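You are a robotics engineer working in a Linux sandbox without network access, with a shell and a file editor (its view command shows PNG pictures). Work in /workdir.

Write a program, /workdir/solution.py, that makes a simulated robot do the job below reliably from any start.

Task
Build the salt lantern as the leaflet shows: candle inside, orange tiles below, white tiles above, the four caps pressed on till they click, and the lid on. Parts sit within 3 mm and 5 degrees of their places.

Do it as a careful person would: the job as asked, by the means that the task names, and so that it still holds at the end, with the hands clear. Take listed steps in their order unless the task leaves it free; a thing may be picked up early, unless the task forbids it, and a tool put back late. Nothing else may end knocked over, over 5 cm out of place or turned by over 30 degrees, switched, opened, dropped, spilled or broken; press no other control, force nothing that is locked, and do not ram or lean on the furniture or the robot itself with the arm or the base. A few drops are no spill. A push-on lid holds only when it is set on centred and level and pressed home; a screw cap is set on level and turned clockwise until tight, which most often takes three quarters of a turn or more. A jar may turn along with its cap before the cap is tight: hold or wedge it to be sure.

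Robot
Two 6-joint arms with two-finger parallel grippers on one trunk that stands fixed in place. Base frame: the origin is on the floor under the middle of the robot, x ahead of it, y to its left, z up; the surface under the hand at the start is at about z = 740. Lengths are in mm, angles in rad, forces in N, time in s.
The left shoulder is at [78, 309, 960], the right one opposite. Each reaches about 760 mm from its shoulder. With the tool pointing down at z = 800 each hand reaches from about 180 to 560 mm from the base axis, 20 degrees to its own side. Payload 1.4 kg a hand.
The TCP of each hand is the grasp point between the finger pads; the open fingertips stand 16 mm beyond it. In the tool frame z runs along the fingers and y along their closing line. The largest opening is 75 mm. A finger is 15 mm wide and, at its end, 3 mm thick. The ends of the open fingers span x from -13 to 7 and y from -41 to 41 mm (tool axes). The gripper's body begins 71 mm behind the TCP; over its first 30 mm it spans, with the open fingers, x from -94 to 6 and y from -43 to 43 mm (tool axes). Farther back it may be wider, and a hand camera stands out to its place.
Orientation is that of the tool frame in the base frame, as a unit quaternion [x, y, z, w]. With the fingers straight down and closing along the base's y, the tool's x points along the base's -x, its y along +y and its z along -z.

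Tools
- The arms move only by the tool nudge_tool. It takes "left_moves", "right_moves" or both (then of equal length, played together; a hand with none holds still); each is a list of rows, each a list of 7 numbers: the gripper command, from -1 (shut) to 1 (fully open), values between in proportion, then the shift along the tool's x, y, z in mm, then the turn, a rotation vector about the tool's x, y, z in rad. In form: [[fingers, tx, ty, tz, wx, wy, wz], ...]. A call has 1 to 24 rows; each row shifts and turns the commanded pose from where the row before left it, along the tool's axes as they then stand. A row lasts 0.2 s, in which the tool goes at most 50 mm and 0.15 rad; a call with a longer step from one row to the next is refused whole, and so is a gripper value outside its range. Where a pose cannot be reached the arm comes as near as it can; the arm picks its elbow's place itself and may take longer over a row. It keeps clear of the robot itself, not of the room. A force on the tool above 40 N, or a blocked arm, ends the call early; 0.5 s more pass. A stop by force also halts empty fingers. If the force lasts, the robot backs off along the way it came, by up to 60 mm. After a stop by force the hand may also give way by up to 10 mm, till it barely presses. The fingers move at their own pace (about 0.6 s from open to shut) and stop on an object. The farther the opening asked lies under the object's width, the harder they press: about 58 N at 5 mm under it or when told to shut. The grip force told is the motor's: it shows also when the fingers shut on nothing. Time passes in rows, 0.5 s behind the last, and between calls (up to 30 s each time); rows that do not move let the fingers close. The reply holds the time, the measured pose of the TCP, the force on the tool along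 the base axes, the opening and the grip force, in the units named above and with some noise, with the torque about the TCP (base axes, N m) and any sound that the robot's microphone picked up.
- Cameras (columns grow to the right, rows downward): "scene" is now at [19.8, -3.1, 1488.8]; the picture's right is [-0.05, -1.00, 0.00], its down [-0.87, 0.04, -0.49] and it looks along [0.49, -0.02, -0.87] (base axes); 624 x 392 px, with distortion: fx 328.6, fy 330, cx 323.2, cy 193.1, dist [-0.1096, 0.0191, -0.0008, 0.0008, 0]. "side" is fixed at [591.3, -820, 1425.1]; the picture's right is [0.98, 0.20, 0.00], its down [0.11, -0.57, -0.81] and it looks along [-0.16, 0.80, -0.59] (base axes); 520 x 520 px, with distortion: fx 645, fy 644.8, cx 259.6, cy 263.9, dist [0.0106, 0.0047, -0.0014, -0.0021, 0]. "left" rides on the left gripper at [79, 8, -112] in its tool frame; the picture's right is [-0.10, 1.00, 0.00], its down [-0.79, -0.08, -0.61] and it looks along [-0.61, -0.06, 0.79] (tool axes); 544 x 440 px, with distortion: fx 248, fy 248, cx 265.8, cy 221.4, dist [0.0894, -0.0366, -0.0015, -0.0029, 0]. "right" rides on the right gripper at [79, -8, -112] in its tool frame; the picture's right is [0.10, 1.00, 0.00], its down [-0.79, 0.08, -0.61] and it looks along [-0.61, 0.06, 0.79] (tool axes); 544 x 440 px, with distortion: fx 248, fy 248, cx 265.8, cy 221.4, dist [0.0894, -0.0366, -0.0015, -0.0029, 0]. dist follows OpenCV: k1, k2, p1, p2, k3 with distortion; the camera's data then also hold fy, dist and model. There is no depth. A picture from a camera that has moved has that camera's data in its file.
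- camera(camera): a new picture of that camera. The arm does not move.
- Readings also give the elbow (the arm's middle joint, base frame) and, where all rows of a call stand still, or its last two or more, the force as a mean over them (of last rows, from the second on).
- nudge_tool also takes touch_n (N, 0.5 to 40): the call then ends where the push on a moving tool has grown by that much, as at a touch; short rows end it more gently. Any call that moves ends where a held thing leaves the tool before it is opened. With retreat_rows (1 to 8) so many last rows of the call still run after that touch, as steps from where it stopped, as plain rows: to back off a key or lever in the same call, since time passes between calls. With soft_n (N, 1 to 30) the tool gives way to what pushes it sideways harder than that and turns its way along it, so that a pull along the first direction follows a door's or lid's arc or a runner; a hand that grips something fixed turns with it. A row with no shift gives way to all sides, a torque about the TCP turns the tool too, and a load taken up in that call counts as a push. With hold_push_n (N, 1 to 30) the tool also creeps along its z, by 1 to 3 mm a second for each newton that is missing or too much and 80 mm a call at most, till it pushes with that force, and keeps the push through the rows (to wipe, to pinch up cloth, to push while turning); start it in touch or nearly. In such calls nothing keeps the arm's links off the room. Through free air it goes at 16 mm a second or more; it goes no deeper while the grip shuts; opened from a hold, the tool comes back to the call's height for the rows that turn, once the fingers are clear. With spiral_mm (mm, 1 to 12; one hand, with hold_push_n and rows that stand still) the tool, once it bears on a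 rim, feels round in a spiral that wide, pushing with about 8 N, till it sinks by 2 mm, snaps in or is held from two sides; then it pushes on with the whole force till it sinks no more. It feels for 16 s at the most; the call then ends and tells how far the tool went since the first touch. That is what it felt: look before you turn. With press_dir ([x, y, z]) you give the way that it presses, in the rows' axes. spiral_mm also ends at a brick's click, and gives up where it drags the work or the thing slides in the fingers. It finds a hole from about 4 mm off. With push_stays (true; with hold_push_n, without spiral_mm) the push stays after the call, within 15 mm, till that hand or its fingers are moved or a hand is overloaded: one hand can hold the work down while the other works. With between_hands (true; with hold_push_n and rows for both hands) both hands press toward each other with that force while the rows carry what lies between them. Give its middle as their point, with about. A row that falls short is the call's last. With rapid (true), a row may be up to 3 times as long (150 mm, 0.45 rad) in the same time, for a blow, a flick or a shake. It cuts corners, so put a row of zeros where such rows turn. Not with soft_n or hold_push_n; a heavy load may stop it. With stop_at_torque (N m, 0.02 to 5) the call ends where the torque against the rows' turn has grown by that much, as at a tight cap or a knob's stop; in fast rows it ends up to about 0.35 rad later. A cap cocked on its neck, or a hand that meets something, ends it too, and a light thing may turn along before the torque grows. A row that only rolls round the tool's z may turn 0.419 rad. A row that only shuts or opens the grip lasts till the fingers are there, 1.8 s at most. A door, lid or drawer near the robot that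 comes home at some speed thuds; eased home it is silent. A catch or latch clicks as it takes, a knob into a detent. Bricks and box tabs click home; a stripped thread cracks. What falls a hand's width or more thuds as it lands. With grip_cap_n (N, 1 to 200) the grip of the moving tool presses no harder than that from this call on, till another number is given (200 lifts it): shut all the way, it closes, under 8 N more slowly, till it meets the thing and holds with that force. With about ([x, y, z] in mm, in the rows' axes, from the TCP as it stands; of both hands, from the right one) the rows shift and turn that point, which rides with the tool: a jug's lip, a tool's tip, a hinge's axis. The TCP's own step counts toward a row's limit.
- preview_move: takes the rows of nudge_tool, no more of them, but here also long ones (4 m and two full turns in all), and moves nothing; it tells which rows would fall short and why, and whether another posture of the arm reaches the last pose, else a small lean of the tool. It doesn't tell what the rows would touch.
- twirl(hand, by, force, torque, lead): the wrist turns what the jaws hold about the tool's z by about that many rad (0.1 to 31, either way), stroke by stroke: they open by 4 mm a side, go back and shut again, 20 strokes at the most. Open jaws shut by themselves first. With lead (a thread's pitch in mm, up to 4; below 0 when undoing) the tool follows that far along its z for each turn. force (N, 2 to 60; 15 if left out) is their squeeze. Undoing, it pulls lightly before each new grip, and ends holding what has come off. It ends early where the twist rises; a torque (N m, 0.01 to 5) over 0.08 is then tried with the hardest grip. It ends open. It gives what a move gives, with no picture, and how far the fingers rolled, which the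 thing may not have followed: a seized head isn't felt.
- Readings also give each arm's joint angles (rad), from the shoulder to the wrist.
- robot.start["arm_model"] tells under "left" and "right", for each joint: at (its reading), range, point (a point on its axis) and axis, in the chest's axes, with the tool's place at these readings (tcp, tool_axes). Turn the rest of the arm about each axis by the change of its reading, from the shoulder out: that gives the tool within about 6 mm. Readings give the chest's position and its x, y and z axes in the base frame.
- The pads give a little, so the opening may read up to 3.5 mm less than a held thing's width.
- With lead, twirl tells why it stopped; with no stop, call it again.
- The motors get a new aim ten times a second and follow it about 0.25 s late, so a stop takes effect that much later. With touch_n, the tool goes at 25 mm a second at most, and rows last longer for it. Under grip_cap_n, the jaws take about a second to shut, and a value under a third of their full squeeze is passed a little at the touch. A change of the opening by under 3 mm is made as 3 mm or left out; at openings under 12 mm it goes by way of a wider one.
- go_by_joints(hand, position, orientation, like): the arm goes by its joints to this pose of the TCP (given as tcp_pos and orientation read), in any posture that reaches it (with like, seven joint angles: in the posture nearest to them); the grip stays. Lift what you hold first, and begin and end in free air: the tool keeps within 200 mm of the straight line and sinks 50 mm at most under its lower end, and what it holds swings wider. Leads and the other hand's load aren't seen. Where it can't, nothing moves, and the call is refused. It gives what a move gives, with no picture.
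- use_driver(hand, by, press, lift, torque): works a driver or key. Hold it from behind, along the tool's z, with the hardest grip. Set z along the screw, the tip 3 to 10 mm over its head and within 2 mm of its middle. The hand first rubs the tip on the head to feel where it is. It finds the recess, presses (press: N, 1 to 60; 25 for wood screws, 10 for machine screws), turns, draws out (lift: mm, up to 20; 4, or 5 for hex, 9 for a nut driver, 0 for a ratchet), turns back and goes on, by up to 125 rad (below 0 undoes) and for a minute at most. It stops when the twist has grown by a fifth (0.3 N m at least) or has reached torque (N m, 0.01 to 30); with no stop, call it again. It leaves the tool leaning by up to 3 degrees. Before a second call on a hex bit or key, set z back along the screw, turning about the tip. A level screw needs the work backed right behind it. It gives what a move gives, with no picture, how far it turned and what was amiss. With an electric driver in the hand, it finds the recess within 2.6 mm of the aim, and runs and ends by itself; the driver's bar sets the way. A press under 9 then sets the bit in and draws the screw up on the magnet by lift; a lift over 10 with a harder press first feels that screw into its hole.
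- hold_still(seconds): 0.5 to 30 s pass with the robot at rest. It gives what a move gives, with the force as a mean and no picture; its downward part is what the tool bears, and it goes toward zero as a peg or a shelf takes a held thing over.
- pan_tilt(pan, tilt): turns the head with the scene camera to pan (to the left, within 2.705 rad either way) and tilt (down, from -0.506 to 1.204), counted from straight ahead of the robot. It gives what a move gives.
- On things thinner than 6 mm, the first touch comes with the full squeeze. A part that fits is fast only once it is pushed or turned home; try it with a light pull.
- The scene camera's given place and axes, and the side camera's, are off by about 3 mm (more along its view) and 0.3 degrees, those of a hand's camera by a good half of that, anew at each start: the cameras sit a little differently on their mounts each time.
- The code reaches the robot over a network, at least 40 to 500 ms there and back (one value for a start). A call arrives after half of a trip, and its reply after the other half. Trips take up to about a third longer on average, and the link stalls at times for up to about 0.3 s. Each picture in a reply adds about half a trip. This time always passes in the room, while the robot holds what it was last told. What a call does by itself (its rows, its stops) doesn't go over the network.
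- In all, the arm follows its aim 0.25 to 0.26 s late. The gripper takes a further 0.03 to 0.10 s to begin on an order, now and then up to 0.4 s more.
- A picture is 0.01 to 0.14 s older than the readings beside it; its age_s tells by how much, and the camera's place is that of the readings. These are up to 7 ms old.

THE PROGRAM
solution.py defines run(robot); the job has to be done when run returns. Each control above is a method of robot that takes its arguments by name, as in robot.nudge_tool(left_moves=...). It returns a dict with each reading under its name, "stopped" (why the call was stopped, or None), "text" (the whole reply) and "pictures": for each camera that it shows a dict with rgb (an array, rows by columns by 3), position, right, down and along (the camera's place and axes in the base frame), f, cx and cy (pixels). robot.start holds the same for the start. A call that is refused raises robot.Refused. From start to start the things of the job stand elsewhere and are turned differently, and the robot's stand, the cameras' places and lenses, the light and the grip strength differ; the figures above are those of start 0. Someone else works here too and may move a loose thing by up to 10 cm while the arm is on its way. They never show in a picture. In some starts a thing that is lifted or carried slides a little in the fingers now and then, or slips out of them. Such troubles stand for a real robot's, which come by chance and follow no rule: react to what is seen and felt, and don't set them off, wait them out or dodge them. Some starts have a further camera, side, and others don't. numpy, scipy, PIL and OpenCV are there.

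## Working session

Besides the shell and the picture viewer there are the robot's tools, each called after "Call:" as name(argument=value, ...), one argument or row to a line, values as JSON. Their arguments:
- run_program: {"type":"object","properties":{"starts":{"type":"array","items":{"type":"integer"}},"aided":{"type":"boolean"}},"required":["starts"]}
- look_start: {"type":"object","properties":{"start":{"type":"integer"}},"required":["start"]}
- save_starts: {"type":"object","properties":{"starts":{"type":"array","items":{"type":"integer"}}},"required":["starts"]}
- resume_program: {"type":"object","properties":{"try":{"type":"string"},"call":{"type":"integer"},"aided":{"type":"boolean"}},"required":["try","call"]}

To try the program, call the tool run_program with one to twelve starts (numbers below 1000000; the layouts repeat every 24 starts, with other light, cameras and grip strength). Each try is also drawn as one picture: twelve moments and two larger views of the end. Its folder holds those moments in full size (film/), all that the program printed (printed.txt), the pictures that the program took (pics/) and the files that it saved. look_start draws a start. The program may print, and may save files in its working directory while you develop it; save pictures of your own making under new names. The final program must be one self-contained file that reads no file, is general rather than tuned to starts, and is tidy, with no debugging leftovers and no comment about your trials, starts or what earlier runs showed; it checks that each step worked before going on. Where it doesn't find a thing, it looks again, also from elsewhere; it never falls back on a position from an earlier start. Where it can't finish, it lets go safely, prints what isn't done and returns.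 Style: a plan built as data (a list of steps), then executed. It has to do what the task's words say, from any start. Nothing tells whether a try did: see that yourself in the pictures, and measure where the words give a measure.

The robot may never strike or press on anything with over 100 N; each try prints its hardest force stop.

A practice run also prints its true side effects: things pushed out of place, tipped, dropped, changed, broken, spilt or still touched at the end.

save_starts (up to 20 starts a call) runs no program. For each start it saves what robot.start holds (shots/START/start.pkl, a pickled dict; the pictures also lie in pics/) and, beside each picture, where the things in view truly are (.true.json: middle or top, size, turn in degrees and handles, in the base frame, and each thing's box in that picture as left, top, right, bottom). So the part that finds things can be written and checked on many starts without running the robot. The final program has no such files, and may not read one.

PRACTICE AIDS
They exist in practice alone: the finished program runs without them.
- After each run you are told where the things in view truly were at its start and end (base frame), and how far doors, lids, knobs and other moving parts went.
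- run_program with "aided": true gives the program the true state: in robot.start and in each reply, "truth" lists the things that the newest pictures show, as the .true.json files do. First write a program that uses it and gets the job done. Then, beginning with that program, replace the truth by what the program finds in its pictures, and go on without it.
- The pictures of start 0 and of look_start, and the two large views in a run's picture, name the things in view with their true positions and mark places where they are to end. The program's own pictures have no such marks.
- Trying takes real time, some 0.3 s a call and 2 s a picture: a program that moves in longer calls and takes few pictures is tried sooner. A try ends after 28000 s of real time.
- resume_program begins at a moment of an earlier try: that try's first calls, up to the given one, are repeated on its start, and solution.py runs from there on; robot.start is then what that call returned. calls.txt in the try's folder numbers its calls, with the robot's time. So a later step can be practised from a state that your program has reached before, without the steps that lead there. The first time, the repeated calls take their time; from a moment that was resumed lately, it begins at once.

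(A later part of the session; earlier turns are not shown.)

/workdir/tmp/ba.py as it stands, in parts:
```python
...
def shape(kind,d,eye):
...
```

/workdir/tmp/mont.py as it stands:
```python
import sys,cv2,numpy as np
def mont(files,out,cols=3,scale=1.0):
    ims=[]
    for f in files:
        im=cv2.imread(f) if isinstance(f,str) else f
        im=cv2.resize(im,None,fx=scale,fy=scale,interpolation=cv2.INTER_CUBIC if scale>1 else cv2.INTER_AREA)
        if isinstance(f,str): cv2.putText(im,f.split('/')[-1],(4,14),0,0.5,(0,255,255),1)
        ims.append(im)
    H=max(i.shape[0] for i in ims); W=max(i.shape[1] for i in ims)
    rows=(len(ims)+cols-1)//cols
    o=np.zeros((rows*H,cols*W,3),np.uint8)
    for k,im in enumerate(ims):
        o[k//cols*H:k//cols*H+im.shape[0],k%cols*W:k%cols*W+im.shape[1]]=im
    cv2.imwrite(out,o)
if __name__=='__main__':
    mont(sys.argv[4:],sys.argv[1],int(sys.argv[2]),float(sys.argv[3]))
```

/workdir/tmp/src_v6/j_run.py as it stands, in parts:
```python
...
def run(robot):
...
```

```bash
cd /workdir && cat tmp/sh.py; head -c 1500 runs/027_start204/calls.txt; echo; ls runs/027_start204/pics | grep png | tr '\n' ' '; cat runs/027_start204/pics/050_*.json | head -50
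```

```text
import sys,glob
from mont import mont
fs=[]
for a in sys.argv[1:]:
    if '_' in a: run=a
    else: fs+=glob.glob('/workdir/runs/%s/v%03d_*.jpg'%(run.replace('_','_start'),int(a)))
mont(fs,'/workdir/tmp/m.png',3 if len(fs)>4 else 2)
1 1.8 s nudge_tool
2 5.5 s nudge_tool
3 7.0 s pan_tilt
4 8.3 s hold_still
5 8.7 s camera
6 14.7 s nudge_tool
7 15.7 s go_by_joints
8 16.1 s camera
9 20.1 s nudge_tool
10 21.2 s go_by_joints
11 21.6 s camera
12 27.1 s nudge_tool
13 28.2 s go_by_joints
14 28.6 s camera
15 34.2 s nudge_tool
16 35.3 s go_by_joints
17 39.0 s nudge_tool
18 40.1 s go_by_joints
19 40.5 s camera
20 44.1 s nudge_tool
21 45.2 s go_by_joints
22 45.6 s camera
23 51.2 s nudge_tool
24 52.3 s go_by_joints
25 52.7 s camera
26 58.2 s nudge_tool
27 59.2 s go_by_joints
28 66.6 s nudge_tool
29 70.1 s nudge_tool
30 71.2 s go_by_joints
31 71.6 s camera
32 73.6 s nudge_tool
33 75.9 s nudge_tool
34 76.2 s camera
35 78.8 s nudge_tool
36 79.1 s camera
37 81.3 s nudge_tool
38 83.0 s nudge_tool
39 83.3 s camera
40 89.5 s nudge_tool
41 91.8 s nudge_tool
42 92.9 s go_by_joints
43 93.3 s camera
44 96.9 s nudge_tool
45 97.2 s camera
46 101.7 s nudge_tool
47 104.0 s nudge_tool
48 106.5 s nudge_tool
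49 109.0 s nudge_tool
50 111.5 s nudge_tool
51 114.0 s nudge_tool
52 116.5 s nudge_tool
53 119.1 s nudge_tool
54 120.6 s nudge_tool
55 122.3 s nudge_tool
56 124.2 s nudge_tool
57 124.6 s camera
58 132.4 s nudge_tool
59 133.5 s nudge_tool
60 134.6 s go_by_joints
61 139.3 s nudge_tool
62 140.4 s go_by_joints
63 140.8 s camera
64 143.0 s nudge_tool
65 145.3 s nudge_tool
66 145.7 s camera
67 147.7 s nudge_tool
68 148.1 s camera
69 150.3 s nudge_tool
70 151.9 s nudge_tool
71 152.3 s camera
72 158.6 s nudge_tool
73 160.1 s nudge_tool
74 
000_left.png 000_right.png 000_scene.png 000_side.png 006_scene.png 010_left.png 014_left.png 018_left.png 025_right.png 029_right.png 033_right.png 041_right.png 045_right.png 048_right.png 051_right.png 056_right.png 059_right.png 074_right.png 082_left.png 085_left.png 087_left.png 091_left.png 096_left.png 098_left.png 104_left.png 118_left.png 121_left.png 125_left.png 129_left.png 131_left.png 135_left.png 138_left.png 141_left.png 153_left.png 157_left.png 160_left.png 162_left.png 165_left.png 170_left.png 172_left.png 179_left.png 182_left.png 186_left.png 198_left.png 201_left.png 205_left.png 209_left.png 211_left.png 214_left.png 218_left.png 220_left.png 232_left.png 238_right.png 241_right.png 243_right.png 245_right.png 248_right.png 253_right.png 255_right.png 259_right.png 271_right.png 276_right.png 279_right.png 281_right.png 284_right.png 288_right.png 290_right.png 300_right.png 310_right.png 317_right.png 327_right.png 329_right.png 337_right.png 346_right.png 352_right.png 362_right.png 374_right.png 376_right.png 385_right.png 395_right.png 402_right.png 412_right.png 423_right.png 430_left.png 435_right.png 439_right.png 443_scene.png 446_left.png 452_right.png 455_right.png 459_scene.png 462_left.png 468_right.png 471_right.png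 475_scene.png 478_left.png 483_right.png 486_right.png 489_scene.png 492_left.png 498_right.png 501_right.png 504_right.png 509_left.png 515_right.png 518_right.png 522_scene.png 525_left.png 530_right.png 533_right.png 536_scene.png 539_left.png 544_right.png 547_right.png 550_scene.png 553_right.png 556_right.png 559_scene.png 562_right.png 565_right.png cat: 'runs/027_start204/pics/050_*.json': No such file or directory
```

```bash
cd /workdir && cat src/g_plan.py
```

```text
# ---------------------------------------------------------------- choosing grasps

NO_WAY = 1000.0
HOVER = 25.0                    # a part travels to this far above its seat's mouth
TILTS = range(-30, 70, 5)
LYING_TILTS = (*range(-100, -40, 10), 60, 65, 70, *range(80, 140, 10))


def spins(count, of=None):
    """The first turns about z of so many that make a full turn."""
    return turn(Z, np.arange(count) * 2 * np.pi / (of or count))


def flips(height):
    """A part as it is, and upside down."""
    return np.array([np.eye(4), shift(z=height) @ turn(X, np.pi)])


@dataclass(eq=False)
class Grip:
    """A family of grasps: the pads meet at each of the pinches, with the tool at each of the tilts."""
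    pinches: tuple
    tilts: tuple
    pad: tuple                  # the point of the tool that comes to lie at the pinch
    width: float
    opening: float
    floor: float = -np.inf      # the fingertips stay above this height
    axes: tuple = (np.eye(4),)  # all this counts in each of these frames of the part

    def frames(self):
        """The pads' frames in the part's axes."""
        tips = np.array([(x, 0, z) for z, near, far, _ in FINGER[:3] for x in (near, far)]) - self.pad
        frames = [shift(*pinch) @ pointing(0, tilt * DEG) for pinch in self.pinches for tilt in self.tilts]
        return [axes @ shift(z=max(0, self.floor - apply(frame, tips)[:, 2].min())) @ frame
                for axes in self.axes for frame in frames]


class Handling:
    """How one kind of part is held and set down.

    alike are the turns after which it looks the same, and ups its axes that may point up on
    the table. It sinks by entry from the first touch of its seat, under a push of peck, and
    may slide the last of that, up to fall, by itself. When it slips in the fingers, it turns
    by some swing degrees.
    """

    def __init__(self, grips, alike, ups, entry, fall=0.0, peck=1.5, swing=2.5):
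        self.alike, self.ups = alike.reshape(-1, 4, 4), np.array(ups, float)
        self.entry, self.fall, self.peck = entry, fall, peck
        self.slip = spread(1.2, 0.15, 2.5, 0.3, swing, 0.3)
        self.grips = np.array([grip for grip in grips for _ in grip.frames()])
        self.grasps = self.alike[:, None] @ np.array([frame @ shift(*-np.array(grip.pad))
                                                      for grip in grips for frame in grip.frames()])


UP, ENDWAYS, SIDEWAYS = (0, 0, 1), (1, 0, 0), (0, 1, 0)
TILE_GRIPS = [
    Grip([(x, 0, z) for x in (-10, 0, 10) for z in (45, 38)], TILTS, (0, 0, 11), 7.4, 22),
    Grip([(x, 0, 0) for x in (-20, 0, 20)], range(-30, 50, 5), (-2, 0, 13), 52, 68, -2.4,
         [shift(z=TILE_HEIGHT / 2) @ turn(X, np.pi / 2)]),
]
TILE_ALIKE = flips(TILE_HEIGHT)[:, None] @ spins(2)
HANDLING = {
    "candle": Handling([Grip([(0, 0, 30)], TILTS, (0, 0, 10), 38, 64),
                        Grip([(0, 0, 28)], LYING_TILTS, (0, 0, 10), 38, 64)],
                       spins(24), (UP, ENDWAYS), entry=8, peck=5, swing=1),
    "post": Handling([Grip([(0, 0, z) for z in (80, 92, 104)], TILTS, (-3, 0, 6), 21.7, 42, axes=spins(4)),
                      Grip([(0, 0, z) for z in (25, 60, 85, 104)], LYING_TILTS, (-2, 0, 9), 21.7, 42, axes=spins(4))],
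                     spins(1), (UP, ENDWAYS, SIDEWAYS, (-1, 0, 0), (0, -1, 0)), entry=12, swing=1),
    "orange tile": Handling(TILE_GRIPS, TILE_ALIKE, (UP, ENDWAYS, SIDEWAYS), entry=105, fall=72),
    "white tile": Handling(TILE_GRIPS, TILE_ALIKE, (UP, ENDWAYS, SIDEWAYS), entry=53, fall=24),
    "frame": Handling([Grip([(0, 46.5, 5), (0, -46.5, 5)], TILTS, (2, 0, 13), 33, 55, 1.5)],
                      flips(FRAME_HEIGHT)[:, None] @ spins(4), (UP,), entry=21),
    "cap": Handling([Grip([(0, 0, 3)], TILTS, (4, 0, 15), 18, 36, 2),
                     Grip([(0, 0, 7.8)], range(60, 320, 10), (2, 0, 11), 18, 34),
                     Grip([(0, 0, 0)], [0], (2, 0, 11), 17, 26, axes=shift(z=8.5) @ turn(X, (-np.pi / 2, np.pi / 2)))],
                    spins(24), (UP, ENDWAYS, (0.707, 0, -0.707), (0, 0, -1)), entry=10),
    "lid": Handling([Grip([(0, 0, 24)], TILTS, (2, 0, 12), 20, 45, 11, spins(6, of=24))],
                    spins(4), (UP,), entry=6, peck=3),
}


@dataclass
class Move:
    """One part's way to one place."""
    cost: float
    thing: Thing
    target: np.ndarray
    side: str
    grip: Grip
    grasp: np.ndarray           # the tool's pose in the part's axes
    alike: np.ndarray           # the turn of the part's axes under which that holds


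def mismatch(kind, pose, other):
    """How far apart two poses of a part put its corners, but for turns that leave it the same."""
    corners = box_points(SHAPES[kind].low, SHAPES[kind].high, 1000)
    return np.linalg.norm(apply(pose @ HANDLING[kind].alike, corners) - apply(other, corners), axis=2).max(1).min()


def on_table(kind, pose):
    """The pose in which a part rests on the table that is nearest to a given one."""
    shape, handling = SHAPES[kind], HANDLING[kind]
    variants = pose @ handling.alike
    variant, up = np.unravel_index((variants[:, 2, :3] @ handling.ups.T).argmax(), (len(variants), len(handling.ups)))
    rest = variants[variant].copy()
    rest[:3, :3] = Rotation.align_vectors(UP, rest[:3, :3] @ handling.ups[up])[0].as_matrix() @ rest[:3, :3]
    rest = shift(*apply(pose, shape.centre) - apply(rest, shape.centre)) @ rest
    return shift(z=TABLE - apply(rest, shape.corners)[:, 2].min()) @ rest


def stances(kind, count):
    """The ways in which a part can rest, each turned in so many directions, with its middle at the origin."""
    handling, found = HANDLING[kind], []
    for up, spin in itertools.product(handling.ups, spins(count)):
        upright = to_pose(np.r_[0, 0, 0, Rotation.align_vectors(UP, up)[0].as_rotvec()])
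        pose = spin @ upright @ shift(*-SHAPES[kind].centre)
        if all(mismatch(kind, pose, known) > 0.1 for known in found):
            found.append(pose)
    return np.array(found)


def table_places(kind, obstacles, count=8):
    """Poses for a part on some free spots of the table, standing or lying."""
    shape = SHAPES[kind]
    spots = np.array([shift(x, y, TABLE + 5) for x in range(240, 540, 20) for y in range(-460, 400, 20)])
    room = gaps(spots, np.zeros((1, 4)), [o for o in obstacles if o.owner != "table"], 150).min(1)
    room -= np.linalg.norm(shape.high - shape.low) / 2 + 15 + 0.05 * abs(spots[:, 0, 3] - 380)
    places = []
    while len(places) < count and room.max() > 0:
        places.append(spots[room.argmax()])
        room[np.linalg.norm(spots[:, :3, 3] - places[-1][:3, 3], axis=1) < 90] = 0
    turned = [pose for pose in stances(kind, 12) if pose[2, 2] > -0.1]
    return np.array([on_table(kind, place @ pose) for place in places for pose in turned]).reshape(-1, 4, 4)


def backed_off(tools, distance):
    """Tool poses, drawn back as nearly upward as open fingers can be from a part between them."""
    closing = tools[..., :3, 1]
    away = UP - closing * closing[..., 2:]
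    backed = tools.copy()
    backed[..., :3, 3] += distance * away / (np.linalg.norm(away, axis=-1, keepdims=True) + 1e-9)
    return backed


def hand_gaps(side, opening, tools, obstacles):
    """Gaps between the hand and each obstacle, beyond the least that can be allowed."""
    spheres = hand_spheres(side, round(opening))
    tips = spheres[:, 2] > -5
    return np.minimum(gaps(tools, spheres[tips], obstacles, 20) - 0.5, gaps(tools, spheres[~tips], obstacles, 24) - 4)


def falls(side, grip, tools, obstacles, most):
    """How far above its seat a part has to be let go, for the fingers to stay clear."""
    fall = np.zeros(len(tools))
    tight = np.full(len(tools), most > 0)
    while tight.any():
        raised = tools[tight]
        raised[:, 2, 3] += fall[tight]
        tight[tight] = np.min([hand_gaps(side, width, raised, obstacles).min(1)
                               for width in (grip.width, grip.opening)], 0) < 1.5
        fall[tight] += 3
        tight &= fall < most
    return fall


def rate_tools(rig, side, grip, tools, fixed, passing=(), rise=APPROACH, fall=0.0):
    """The cost of gripping at each tool pose, and what each passing obstacle adds while it is there."""
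    tilt, roll = np.arctan2(-tools[:, 2, 0], -tools[:, 2, 2]), tools[:, 2, 1]
    usable, room = (abs(tilt - 0.35) < 0.95) & (abs(roll) < 0.8), np.zeros(len(tools))
    room[usable] = np.min([rig.leeway(side, shift(z=up) @ tools[usable], grip.opening) for up in (0, rise)], 0)
    usable = room > 0.09
    cost = np.where(usable, ((0.4 - room).clip(0) / 0.15) ** 2 + ((tilt - 0.5) / 0.5) ** 2 + (roll / 0.2) ** 2, NO_WAY)
    crowding, obstacles = np.zeros((len(tools), len(passing))), [*fixed, *passing]
    for chunk in chunks(usable):
        lifted = tools[chunk]
        height = falls(side, grip, lifted, fixed, fall)
        lifted[:, 2, 3] += height
        gap = np.min([hand_gaps(side, grip.opening, backed_off(lifted, distance), obstacles)
                      for distance in (0, APPROACH / 2, APPROACH)] + [arm_gaps(side, lifted, obstacles) - 8], 0)
        penalty = np.where(gap > 0, ((14 - gap).clip(0) / 8) ** 2, NO_WAY)
        hidden = (10 - gaps(lifted, SIGHT_LINE, [rig.room["body"]])[:, 0]).clip(0, 20)
        cost[chunk] += penalty[:, :len(fixed)].sum(1) + (height / 20) ** 2 + hidden
        crowding[chunk] = penalty[:, len(fixed):]
    return cost, crowding


def rate_grasps(rig, kind, poses, fixed, passing=(), seats=False):
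    """Costs and crowding, as rate_tools gives them, by pose, look-alike turn, side and grasp."""
    handling, shape = HANDLING[kind], SHAPES[kind]
    tools = np.reshape(poses, (-1, 1, 1, 4, 4)) @ handling.grasps
    cost = np.zeros(tools.shape[:2] + (len(SIDES), tools.shape[2]))
    crowding = np.zeros(cost.shape + (len(passing),))
    way = (handling.entry + HOVER, handling.fall) if seats else (APPROACH, 0)
    for (index, side), grip in itertools.product(enumerate(SIDES), set(handling.grips)):
        own = handling.grips == grip
        rates = rate_tools(rig, side, grip, tools[:, :, own].reshape(-1, 4, 4), fixed, passing, *way)
        clear = hand_gaps(side, grip.opening, handling.grasps[0, own], [Obstacle(np.eye(4), shape.bulk)])[:, 0] > 0
        size = cost.shape[:2] + (own.sum(),)
        cost[:, :, index, own] = rates[0].reshape(size) + NO_WAY * ~clear + rig.unease * rig.world.rng.random(own.sum())
        crowding[:, :, index, own] = rates[1].reshape(size + (len(passing),))
    return cost, crowding


def best_move(thing, target, take, put):
    """The cheapest move, given the costs of the grasps at both its ends."""
    handling, total = HANDLING[thing.kind], take.min(0) + put.min(0)
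    side, grasp = np.unravel_index(total.argmin(), total.shape)
    taken, set_down = take[:, side, grasp].argmin(), put[:, side, grasp].argmin()
    return Move(total.min(), thing, target, list(SIDES)[side], handling.grips[grasp], handling.grasps[set_down, grasp],
                handling.alike[taken] @ inverse(handling.alike[set_down]))


def direct_move(rig, parts, seats, base, first):
    """The opening move, with one of the first parts, of the best order in which parts can go to seats."""
    kind, fixed, count = parts[0].kind, rig.standing(without=parts), len(parts)
    poses = [rig.world.pose(part) for part in parts] + [base @ seat for seat in seats]
    passing = [Obstacle(pose, SHAPES[kind].bulk) for pose in poses]
    cost, crowding = (np.concatenate(pair) for pair in zip(rate_grasps(rig, kind, poses[:count], fixed, passing),
                                                           rate_grasps(rig, kind, poses[count:], fixed, passing, True)))

    @functools.cache
    def best(present):
        waiting = [index for index in range(count) if present[index]]
        empty = [index for index in range(count, len(poses)) if not present[index]]
        choice = NO_WAY * min(len(waiting), len(empty)), None
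        for source, target in itertools.product(waiting, empty):
            others = np.array(present) * (np.arange(len(poses)) != source)
            move = best_move(parts[source], seats[target - count], *(cost[end] + crowding[end] @ others
                                                                     for end in (source, target)))
            if move.cost < NO_WAY and (len(waiting) < count or move.thing in first):
                after = tuple(there != (index in (source, target)) for index, there in enumerate(present))
                choice = min(choice, (move.cost + best(after)[0], move), key=lambda pair: pair[0])
        return choice

    return best((True,) * count + (False,) * len(seats))[1]


def detour(rig, thing, seats, later=()):
    """The first move of a part's best way to one of the seats (poses) by way of the table.

    later are obstacles that will be there by the time the part goes on from the table.
    """
    kind, now = thing.kind, rig.standing(without=[thing])
    places = table_places(kind, now + list(later))
    at_places = rate_grasps(rig, kind, places, now + list(later))[0]
    with_grasp = at_places.min(1) + 4
    to_go = at_seats = rate_grasps(rig, kind, seats, now, seats=True)[0].min((0, 1))
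    for _ in range(3):
        from_place = (with_grasp + to_go).min((1, 2))
        to_go = np.minimum(at_seats, (with_grasp + from_place[:, None, None]).min(0, initial=NO_WAY))
    take = rate_grasps(rig, kind, rig.world.pose(thing), now)[0][0]
    moves = [best_move(thing, place, take, put + rest) for place, put, rest in zip(places, at_places, from_place)]
    return min((move for move in moves if move.cost < NO_WAY), key=lambda move: move.cost, default=None)
```

```bash
cd /workdir && cat tmp/mont.py; cat > tmp/up.py <<'E'
import sys,glob
from mont import mont
fs=[]
for a in sys.argv[1:]:
    if '_' in a: run=a
    else: fs+=glob.glob('/workdir/runs/%s/pics/%03d_*.png'%(run.replace('_','_start'),int(a)))
mont(fs,'/workdir/tmp/m.png',3 if len(fs)>4 else 2)
E
cd tmp && python3 up.py 027_204 271 284 288 290 317 352 395 412 423; sed -n 235,400p ../runs/027_start204/calls.txt | awk '{printf "%s:%s:%s ", $1,$2,substr($4,1,1)}'
```

```text
import sys,cv2,numpy as np
def mont(files,out,cols=3,scale=1.0):
    ims=[]
    for f in files:
        im=cv2.imread(f) if isinstance(f,str) else f
        im=cv2.resize(im,None,fx=scale,fy=scale,interpolation=cv2.INTER_CUBIC if scale>1 else cv2.INTER_AREA)
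        if isinstance(f,str): cv2.putText(im,f.split('/')[-1],(4,14),0,0.5,(0,255,255),1)
        ims.append(im)
    H=max(i.shape[0] for i in ims); W=max(i.shape[1] for i in ims)
    rows=(len(ims)+cols-1)//cols
    o=np.zeros((rows*H,cols*W,3),np.uint8)
    for k,im in enumerate(ims):
        o[k//cols*H:k//cols*H+im.shape[0],k%cols*W:k%cols*W+im.shape[1]]=im
    cv2.imwrite(out,o)
if __name__=='__main__':
    mont(sys.argv[4:],sys.argv[1],int(sys.argv[2]),float(sys.argv[3]))
235:500.2:c 236:502.3:n 237:504.6:n 238:504.9:c 239:506.9:n 240:507.3:c 241:509.5:n 242:511.2:n 243:511.6:c 244:518.2:n 245:520.3:n 246:521.4:g 247:521.8:c 248:524.7:n 249:525.1:c 250:527.7:n 251:529.8:n 252:531.8:n 253:535.1:n 254:537.5:n 255:539.7:n 256:542.0:n 257:544.5:n 258:544.9:c 259:547.5:n 260:549.6:n 261:551.7:n 262:555.0:n 263:557.3:n 264:559.6:n 265:561.9:n 266:564.4:n 267:564.7:c 268:567.2:n 269:570.6:n 270:572.9:n 271:575.2:n 272:577.5:n 273:580.0:n 274:580.3:c 275:583.0:n 276:586.3:n 277:588.6:n 278:590.9:n 279:593.2:n 280:595.2:n 281:596.9:n 282:598.0:g 283:598.4:c 284:601.3:n 285:601.7:c 286:604.3:n 287:606.4:n 288:609.6:n 289:612.0:n 290:614.3:n 291:616.6:n 292:619.1:n 293:619.5:c 294:622.0:n 295:624.1:n 296:627.4:n 297:629.7:n 298:632.0:n 299:634.3:n 300:636.8:n 301:637.2:c 302:641.1:n 303:643.5:n 304:645.8:n 305:648.0:n 306:650.5:n 307:650.9:c 308:653.5:n 309:655.5:n 310:657.6:n 311:660.9:n 312:663.3:n 313:665.5:n 314:667.8:n 315:670.3:n 316:670.7:c 317:673.3:n 318:675.4:n 319:677.5:n 320:680.9:n 321:683.2:n 322:685.5:n 323:687.8:n 324:689.6:n 325:691.3:n 326:692.4:g 327:692.8:c 328:695.8:n 329:696.2:c 330:698.8:n 331:700.9:n 332:703.0:n 333:706.2:n 334:708.6:n 335:710.9:n 336:713.1:n 337:715.6:n 338:716.0:c 339:718.6:n 340:720.7:n 341:722.8:n 342:726.0:n 343:728.6:n 344:730.9:n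 345:733.2:n 346:735.6:n 347:736.0:c 348:738.7:n 349:742.0:n 350:744.4:n 351:746.6:n 352:748.9:n 353:751.4:n 354:751.8:c 355:754.6:n 356:756.6:n 357:758.7:n 358:762.0:n 359:764.3:n 360:766.6:n 361:768.9:n 362:771.4:n 363:771.8:c 364:775.7:n 365:778.0:n 366:780.3:n 367:782.6:n 368:784.9:n 369:787.8:n 370:790.2:n 371:791.7:n 372:793.4:n 373:795.1:n 374:795.5:c 375:801.8:n 376:803.3:n 377:804.4:g 378:809.3:n 379:810.4:g 380:810.8:c 381:816.7:n 382:817.8:g 383:822.9:n 384:824.0:g 385:824.4:c 386:831.4:n 387:835.5:n 388:836.6:g 389:837.0:c 390:859.7:n 391:860.8:g 392:861.2:c 393:866.4:n 394:867.5:g 395:867.9:c 396:873.3:n 397:874.4:g 398:880.1:n 399:881.2:n 400:882.3:g 
```

View /workdir/tmp/m.png

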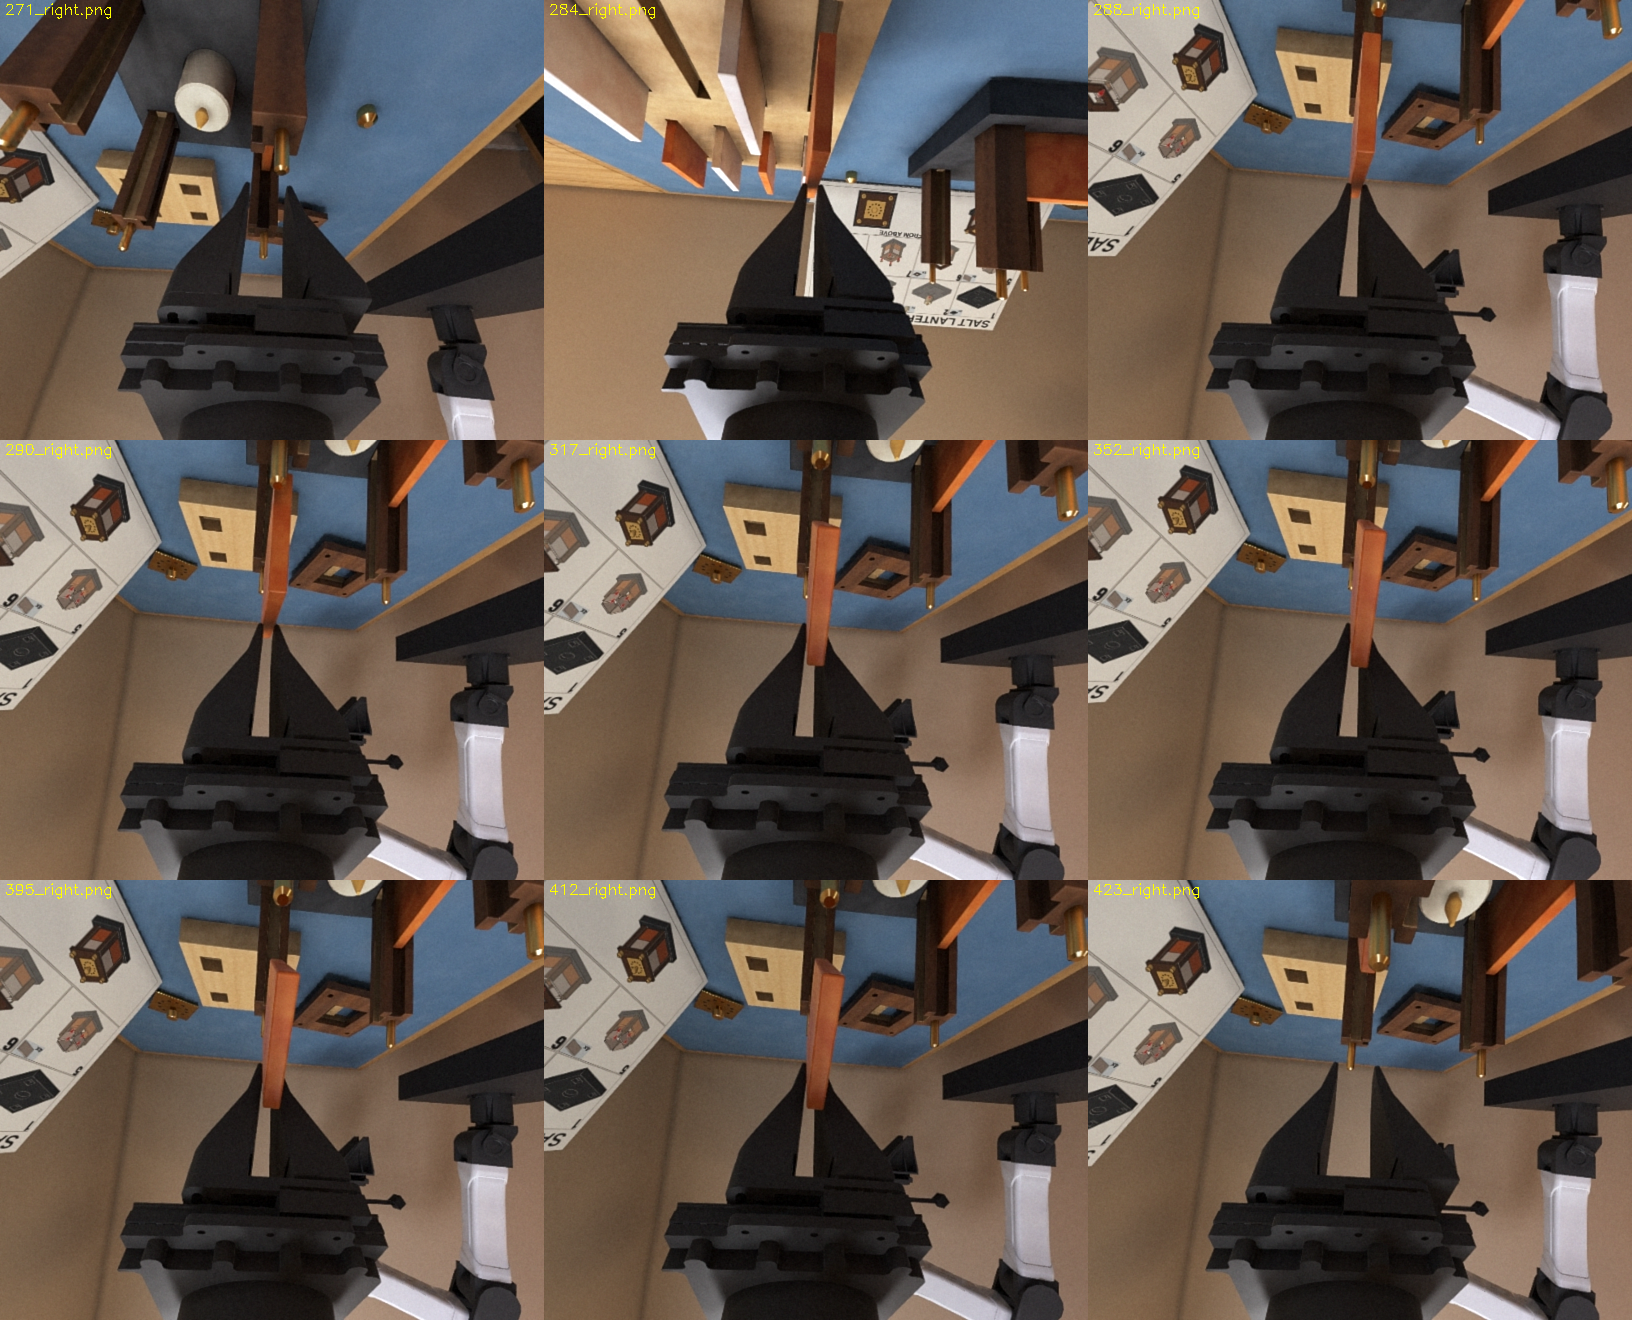

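```bash
cd /workdir/tmp && cat > upz.py <<'E'
import sys,glob,cv2
from mont import mont
fs=[]
x0,x1,y0,y1=map(int,sys.argv[1].split(','))
for a in sys.argv[3:]:
    if '_' in a: run=a
    else:
        for f in glob.glob('/workdir/runs/%s/pics/%03d_*.png'%(run.replace('_','_start'),int(a))):
            im=cv2.resize(cv2.imread(f)[y0:y1,x0:x1],None,fx=float(sys.argv[2]),fy=float(sys.argv[2]),interpolation=cv2.INTER_CUBIC)
            cv2.putText(im,a,(4,14),0,0.5,(0,255,255),1); fs.append(im)
mont(fs,'/workdir/tmp/m.png',max(1,min(len(fs),1700//fs[0].shape[1])))
E
python3 upz.py 220,330,0,240 3 027_204 288 290 300 310 317; cat ../src/d_world.py
```

```text
# ---------------------------------------------------------------- the world model

JOINT_OFFSET = np.full(6, 2.0 * DEG)
JOINT_SAG = np.array([0.001, 0.15, 0.25, 0.6, 0.6, 0.6]) * DEG      # for each N m
JOINT_WANDER = np.array([0.15, 0.15, 0.15, 0.2, 0.2, 0.2]) * DEG
WANDER_RANGE = 0.5                                                  # rad of joint travel
MOUNT_ERROR = spread(1.1, 1.1, 2.2, 0.18, 0.18, 0.18)
SCENE_ERROR = spread(3, 3, 4, 0.3, 0.3, 0.3)
CREEP = spread(0.02, 0.02, 0.01, 0.01, 0.01, 0.01)                  # allowed between two pictures


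@dataclass(eq=False)
class Thing:
    kind: str
    shape: Shape
    anchor: np.ndarray          # its pose in the room, or in the tool's axes while it is held
    state: slice
    hand: str = None
    seat: np.ndarray = None     # its place in the base's axes, once it is built in
    astray: bool = False        # whether it has fallen or lies on its side
    sought: bool = False        # whether it has been missing
    fit: float = 0.0            # the share of its edges that the last picture bore out
    seen: float = 0.0           # how many edge points that picture could show


class World:
    """Kalman filter over the errors of arms and cameras and the poses of the things."""

    def __init__(self):
        self.x, self.cov = np.zeros(0), np.zeros((0, 0))
        self.things, self.spare, self.last_seen = [], [], {}
        self.rng = np.random.default_rng(0)
        self.scene = self.grow(SCENE_ERROR)
        self.arms = {side: SimpleNamespace(
            offset=self.grow(JOINT_OFFSET), sag=self.grow(JOINT_SAG), wander=self.grow(JOINT_WANDER),
            mount=self.grow(MOUNT_ERROR), mounts=[], given_mount=None, q=None,
            looked_at=np.zeros(6), width=0.0)
            for side in SIDES}
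        self.add("plate", np.eye(4), CREEP)

    def grow(self, sigmas):
        size = len(self.x)
        self.x = np.r_[self.x, np.zeros(6)]
        self.cov = np.pad(self.cov, (0, 6))
        self.cov[size:, size:] = np.diag(sigmas ** 2)
        return slice(size, size + 6)

    def columns(self, state, block):
        out = np.zeros((6, len(self.x)))
        out[:, state] = block
        return out

    def rewrite(self, state, rows, noise):
        """Makes six states a linear function of all states, with noise added."""
        change = np.eye(len(self.x))
        change[state] = rows
        self.cov = change @ self.cov @ change.T
        self.cov[state, state] += noise

    def of_kind(self, kind):
        return [thing for thing in self.things if thing.kind == kind]

    def held(self, side):
        return next((thing for thing in self.things if thing.hand == side), None)

    # -- arms and cameras

    def joint_error(self, side, q):
        """Rows that give, from the state, how far the joints truly are from their readings."""
        arm, held = self.arms[side], self.held(side)
        fading = np.exp(-np.linalg.norm(q - arm.looked_at) / WANDER_RANGE)
        torques = gravity_torques(side, q, held.shape.mass if held else 0)
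        return (self.columns(arm.offset, np.eye(6)) + self.columns(arm.sag, np.diag(torques))
                + self.columns(arm.wander, fading * np.eye(6)))

    def true_joints(self, side):
        q = self.arms[side].q
        return q + self.joint_error(side, q) @ self.x

    def tool(self, side):
        return tool_pose(side, self.true_joints(side))

    def tool_motion(self, side):
        return joint_twists(side, self.true_joints(side)) @ self.joint_error(side, self.arms[side].q)

    def mount(self, side):
        return self.arms[side].given_mount @ to_pose(self.x[self.arms[side].mount])

    def camera(self, view):
        if view.name in SIDES:
            return self.tool(view.name) @ self.mount(view.name)
        return view.given @ to_pose(self.x[self.scene])

    def camera_motion(self, view):
        own = adjoint(self.camera(view))
        if view.name in SIDES:
            return self.tool_motion(view.name) + self.columns(self.arms[view.name].mount, own)
        return self.columns(self.scene, own)

    # -- things

    def local(self, thing):
        return thing.anchor @ to_pose(self.x[thing.state])

    def pose(self, thing):
        return self.tool(thing.hand) @ self.local(thing) if thing.hand else self.local(thing)

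    def base_pose(self):
        return self.pose(self.of_kind("base")[0])

    def motion(self, thing):
        own = self.columns(thing.state, adjoint(self.pose(thing)))
        return own + self.tool_motion(thing.hand) if thing.hand else own

    def add(self, kind, pose, sigmas, parent=None, shape=None):
        thing = Thing(kind, shape or SHAPES[kind], pose, self.spare.pop() if self.spare else self.grow(sigmas))
        self.things.append(thing)
        self.put(thing, pose, sigmas, parent)
        return thing

    def forget(self, thing):
        self.things.remove(thing)
        self.spare.append(thing.state)

    def lose(self, thing):
        """Forgets a part, but for where it was last."""
        self.last_seen[thing.kind] = apply(self.pose(thing), thing.shape.centre)
        self.forget(thing)

    def relabel(self, thing, alike):
        """Turns a thing's own axes in a way that leaves its looks the same."""
        thing.anchor, self.x[thing.state] = self.local(thing) @ alike, 0
        self.rewrite(thing.state, self.columns(thing.state, adjoint(inverse(alike))), 0)

    def put(self, thing, pose, sigmas, parent=None):
        """Sets a thing down at a pose, in the room or in the axes of a parent."""
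        rows = np.zeros((6, len(self.x)))
        if parent:
            pose = self.pose(parent) @ pose
            rows = adjoint(inverse(pose)) @ self.motion(parent)
        thing.anchor, thing.hand, self.x[thing.state] = pose, None, 0
        upright = np.kron(np.eye(2), pose[:3, :3].T)
        self.rewrite(thing.state, rows, upright @ np.diag(sigmas ** 2) @ upright.T)

    def loosen(self, thing, sigmas, about=np.eye(4)):
        """Allows that a thing has moved a little, about a frame in its own axes."""
        axes = adjoint(about)
        self.cov[thing.state, thing.state] += axes @ np.diag(sigmas ** 2) @ axes.T

    def take(self, thing, side, pinch, round_one):
        """Hands a thing to the fingers, which centre it; pinch is their frame in its axes."""
        pose, tool = self.pose(thing), self.tool(side)
        rows = adjoint(inverse(pose)) @ (self.motion(thing) - self.tool_motion(side))
        grip = inverse(tool) @ pose @ pinch
        swing = np.cross(grip[:3, 1], (0, 1, 0))
        centred = shift(grip[0, 3], 0, grip[2, 3]) @ to_pose(np.r_[0, 0, 0, swing]) @ shift(*-grip[:3, 3]) @ grip
        thing.anchor, thing.hand, self.x[thing.state] = centred @ inverse(pinch), side, 0
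        kept = adjoint(pinch) @ np.diag([1, 0, 1, 0, 1, float(round_one)]) @ adjoint(inverse(pinch))
        self.rewrite(thing.state, kept @ rows, 0)
        self.loosen(thing, spread(0.3, 0.2, 0.3, 0.4, 0.4, 0.4), pinch)

    def let_go(self, thing):
        pose = self.pose(thing)
        rows = adjoint(inverse(pose)) @ self.motion(thing)
        thing.anchor, thing.hand, self.x[thing.state] = pose, None, 0
        self.rewrite(thing.state, rows, 0)

    # -- pictures

    def view(self, name, picture):
        """Wraps a new picture, and lets the time since the last one tell on the state."""
        view = View(name, picture)
        if name in SIDES:
            arm = self.arms[name]
            mount = inverse(tool_pose(name, arm.q)) @ view.given
            if not arm.mounts or np.linalg.norm(mount[:3, 3] - arm.given_mount[:3, 3]) < 1.2:
                arm.mounts.append(to_vector(mount))
                arm.given_mount = to_pose(np.median(arm.mounts[:25], 0))
            arm.q = joint_angles(name, view.given @ inverse(arm.given_mount))
            fading = min(0.97, np.exp(-np.linalg.norm(arm.q - arm.looked_at) / WANDER_RANGE))
            self.x[arm.wander] *= fading
            self.rewrite(arm.wander, self.columns(arm.wander, fading * np.eye(6)),
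                         np.diag(JOINT_WANDER ** 2 * (1 - fading ** 2)))
            arm.looked_at = arm.q
        for thing in self.things:
            self.loosen(thing, CREEP)
            thing.fit = thing.seen = 0.0
        view.learn_mat(self.camera(view))
        return view

    def blank_robot(self, view):
        """Blanks the robot's hands out of a picture."""
        to_camera = inverse(self.camera(view))
        for side, arm in self.arms.items():
            parts = [finger[i:i + 2].reshape(-1, 3) for finger in finger_slices(arm.width)
                     for i in range(len(FINGER) - 1)]
            parts.append(box_points((-94, -50, -101), (8, 50, -58), 200))
            if side != view.name:
                parts += [box_points((-86, -42, -260), (-2, 42, -100), 400),
                          box_points((0, -20, -135), (100, 20, -105), 400)]
            for points in (apply(to_camera @ self.tool(side), part) for part in parts):
                if (points[:, 2] > 20).all():
                    view.cover(points, 2)

    def fit_fingers(self, view):
        """Learns from the fingers' outline how a camera sits on its hand."""
        fingers = self.add("fingers", np.eye(4), np.full(6, 1e-4), shape=fingers_shape(self.arms[view.name].width))
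        fingers.hand = view.name
        self.fit(view, [fingers], 0.3)
        self.forget(fingers)

    def samples(self, view, things):
        camera = self.camera(view)
        models = {thing: (thing.shape, self.pose(thing)) for thing in self.things}
        return edge_samples(view, camera, [models[thing] for thing in things], list(models.values()))

    def pixel_motion(self, view, things, s, root):
        """How each sample's pixel moves with each column of the covariance's root."""
        to_camera, own = adjoint(inverse(self.camera(view))), self.camera_motion(view)
        slopes = np.stack([view.project(s.points + 0.01 * axis) - s.pixels for axis in np.eye(3)], -1) / 0.01
        slopes = np.concatenate([slopes, np.cross(s.points[:, None], slopes)], -1)
        motion = np.zeros((len(s.owner), 2, root.shape[1]))
        for index, thing in enumerate(things):
            mine = s.owner == index
            motion[mine] = slopes[mine] @ (to_camera @ (self.motion(thing) - own) @ root)
        return motion

    def trial_fit(self, view, things):
        """Fits things to a picture and tells how well that went; nothing is kept yet."""
        start, root = self.x, np.linalg.cholesky(self.cov + 1e-13 * np.eye(len(self.x)))
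        change, unit = np.zeros(len(start)), np.eye(len(start))
        try:
            for reach in (0, 3, 2.5, 2):
                s = self.samples(view, things)
                if len(s.owner) < 6:
                    return None
                motion = self.pixel_motion(view, things, s, root)
                if reach:
                    offset, contrast = view.nearest_edges(s.pixels, s.normals, reach)
                    rows, step = np.einsum("ni,nij->nj", s.normals, motion), 0 * change
                    for scale in np.linspace(reach / 2.5, reach / 4, 3):
                        weight = s.weight * contrast / (1 + ((offset - rows @ step) / scale) ** 2) ** 2
                        sureness = unit + rows.T @ (rows * weight[:, None])
                        step = np.linalg.solve(sureness, rows.T @ (weight * offset) - change)
                    change = change + step
                elif (motion ** 2).sum((1, 2)).mean() > 1.5:
                    change = hunt_edges(view, s, motion, self.rng)
                self.x = start + root @ change
        finally:
            self.x = start
        agrees = (abs(offset - rows @ step) < np.where(s.sharp, 0.8, 1.6)) & (contrast > 0.15)
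        agrees &= view.pick(view.colour("mat"), s.pixels + 2.5 * s.normals * s.inward[:, None]) * s.solid < 0.8
        worth = np.where(s.inward != 0, 1, 0.4)
        seen, good = (np.bincount(s.owner, w, len(things)) for w in (worth, worth * agrees))
        return SimpleNamespace(things=things, seen=seen, good=good, share=good.sum() / seen.sum(),
                               ayes=s.vote @ agrees, noes=s.vote @ ~agrees, surprise=np.linalg.norm(change),
                               anchors=[thing.anchor for thing in things], x=start + root @ change,
                               cov=root @ np.linalg.solve(sureness, root.T))

    def note_fit(self, trial):
        for thing, seen, good in zip(trial.things, trial.seen, trial.good):
            thing.seen, thing.fit = seen, good / max(seen, 1)

    def keep_fit(self, trial):
        self.note_fit(trial)
        self.x, self.cov = trial.x, (trial.cov + trial.cov.T) / 2
        for thing, anchor in zip(trial.things, trial.anchors):
            thing.anchor = anchor
        for thing in self.things:
            thing.anchor, self.x[thing.state] = self.local(thing), 0

    def wider_fit(self, view, trial):
        """Allows that the arm is farther off than usual, if things then fit clearly better."""
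        cov, wander = self.cov.copy(), self.arms[view.name].wander
        self.cov[wander, wander] += np.diag((3 * JOINT_WANDER) ** 2)
        wider = self.trial_fit(view, trial.things)
        if wider and wider.share > trial.share + 0.06 and wider.good.sum() > trial.good.sum() + 15:
            return wider
        self.cov = cov
        return trial

    def fit(self, view, things, least=0.5):
        """Learns from a picture of things, leaving out those that aren't where they were."""
        trial = self.trial_fit(view, things)
        if not trial:
            return False
        if trial.share < 0.8 and view.name in SIDES:
            trial = self.wider_fit(view, trial)
        self.note_fit(trial)
        steady = [thing for thing in things if thing.seen and thing.fit > 0.35]
        if steady and any(thing.seen > 8 and thing not in steady for thing in things):
            trial = self.trial_fit(view, steady)
        if not trial or trial.share < least:
            return False
        self.keep_fit(trial)
        return True

    def fit_moved(self, view, thing, sigmas, about=np.eye(4), jumps=(np.eye(4),) * 2, doubt=1.5, least=0.45):
        """Fits one thing where it was, and as if it had made one of some jumps, give or take sigmas.

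        Returns None if it isn't borne out, else whether it had moved.
        """
        def merit(trial):
            return trial.ayes - trial.noes - 0.03 * trial.surprise ** 2 + doubt * (trial is steady)

        steady, cov, anchor = self.trial_fit(view, [thing]), self.cov.copy(), thing.anchor
        trials = [steady]
        self.loosen(thing, sigmas, about)
        for jump in jumps:
            thing.anchor = anchor @ jump
            trials.append(self.trial_fit(view, [thing]))
            if any(trial.noes < (0.1 + 0.01 * len(trials)) * trial.ayes for trial in filter(None, trials)):
                break
        self.cov, thing.anchor = cov, anchor
        best = max(filter(None, trials), key=merit, default=None)
        if best:
            self.note_fit(best)
        if not best or best.share < least:
            return None
        self.keep_fit(best)
        return best is not steady
```

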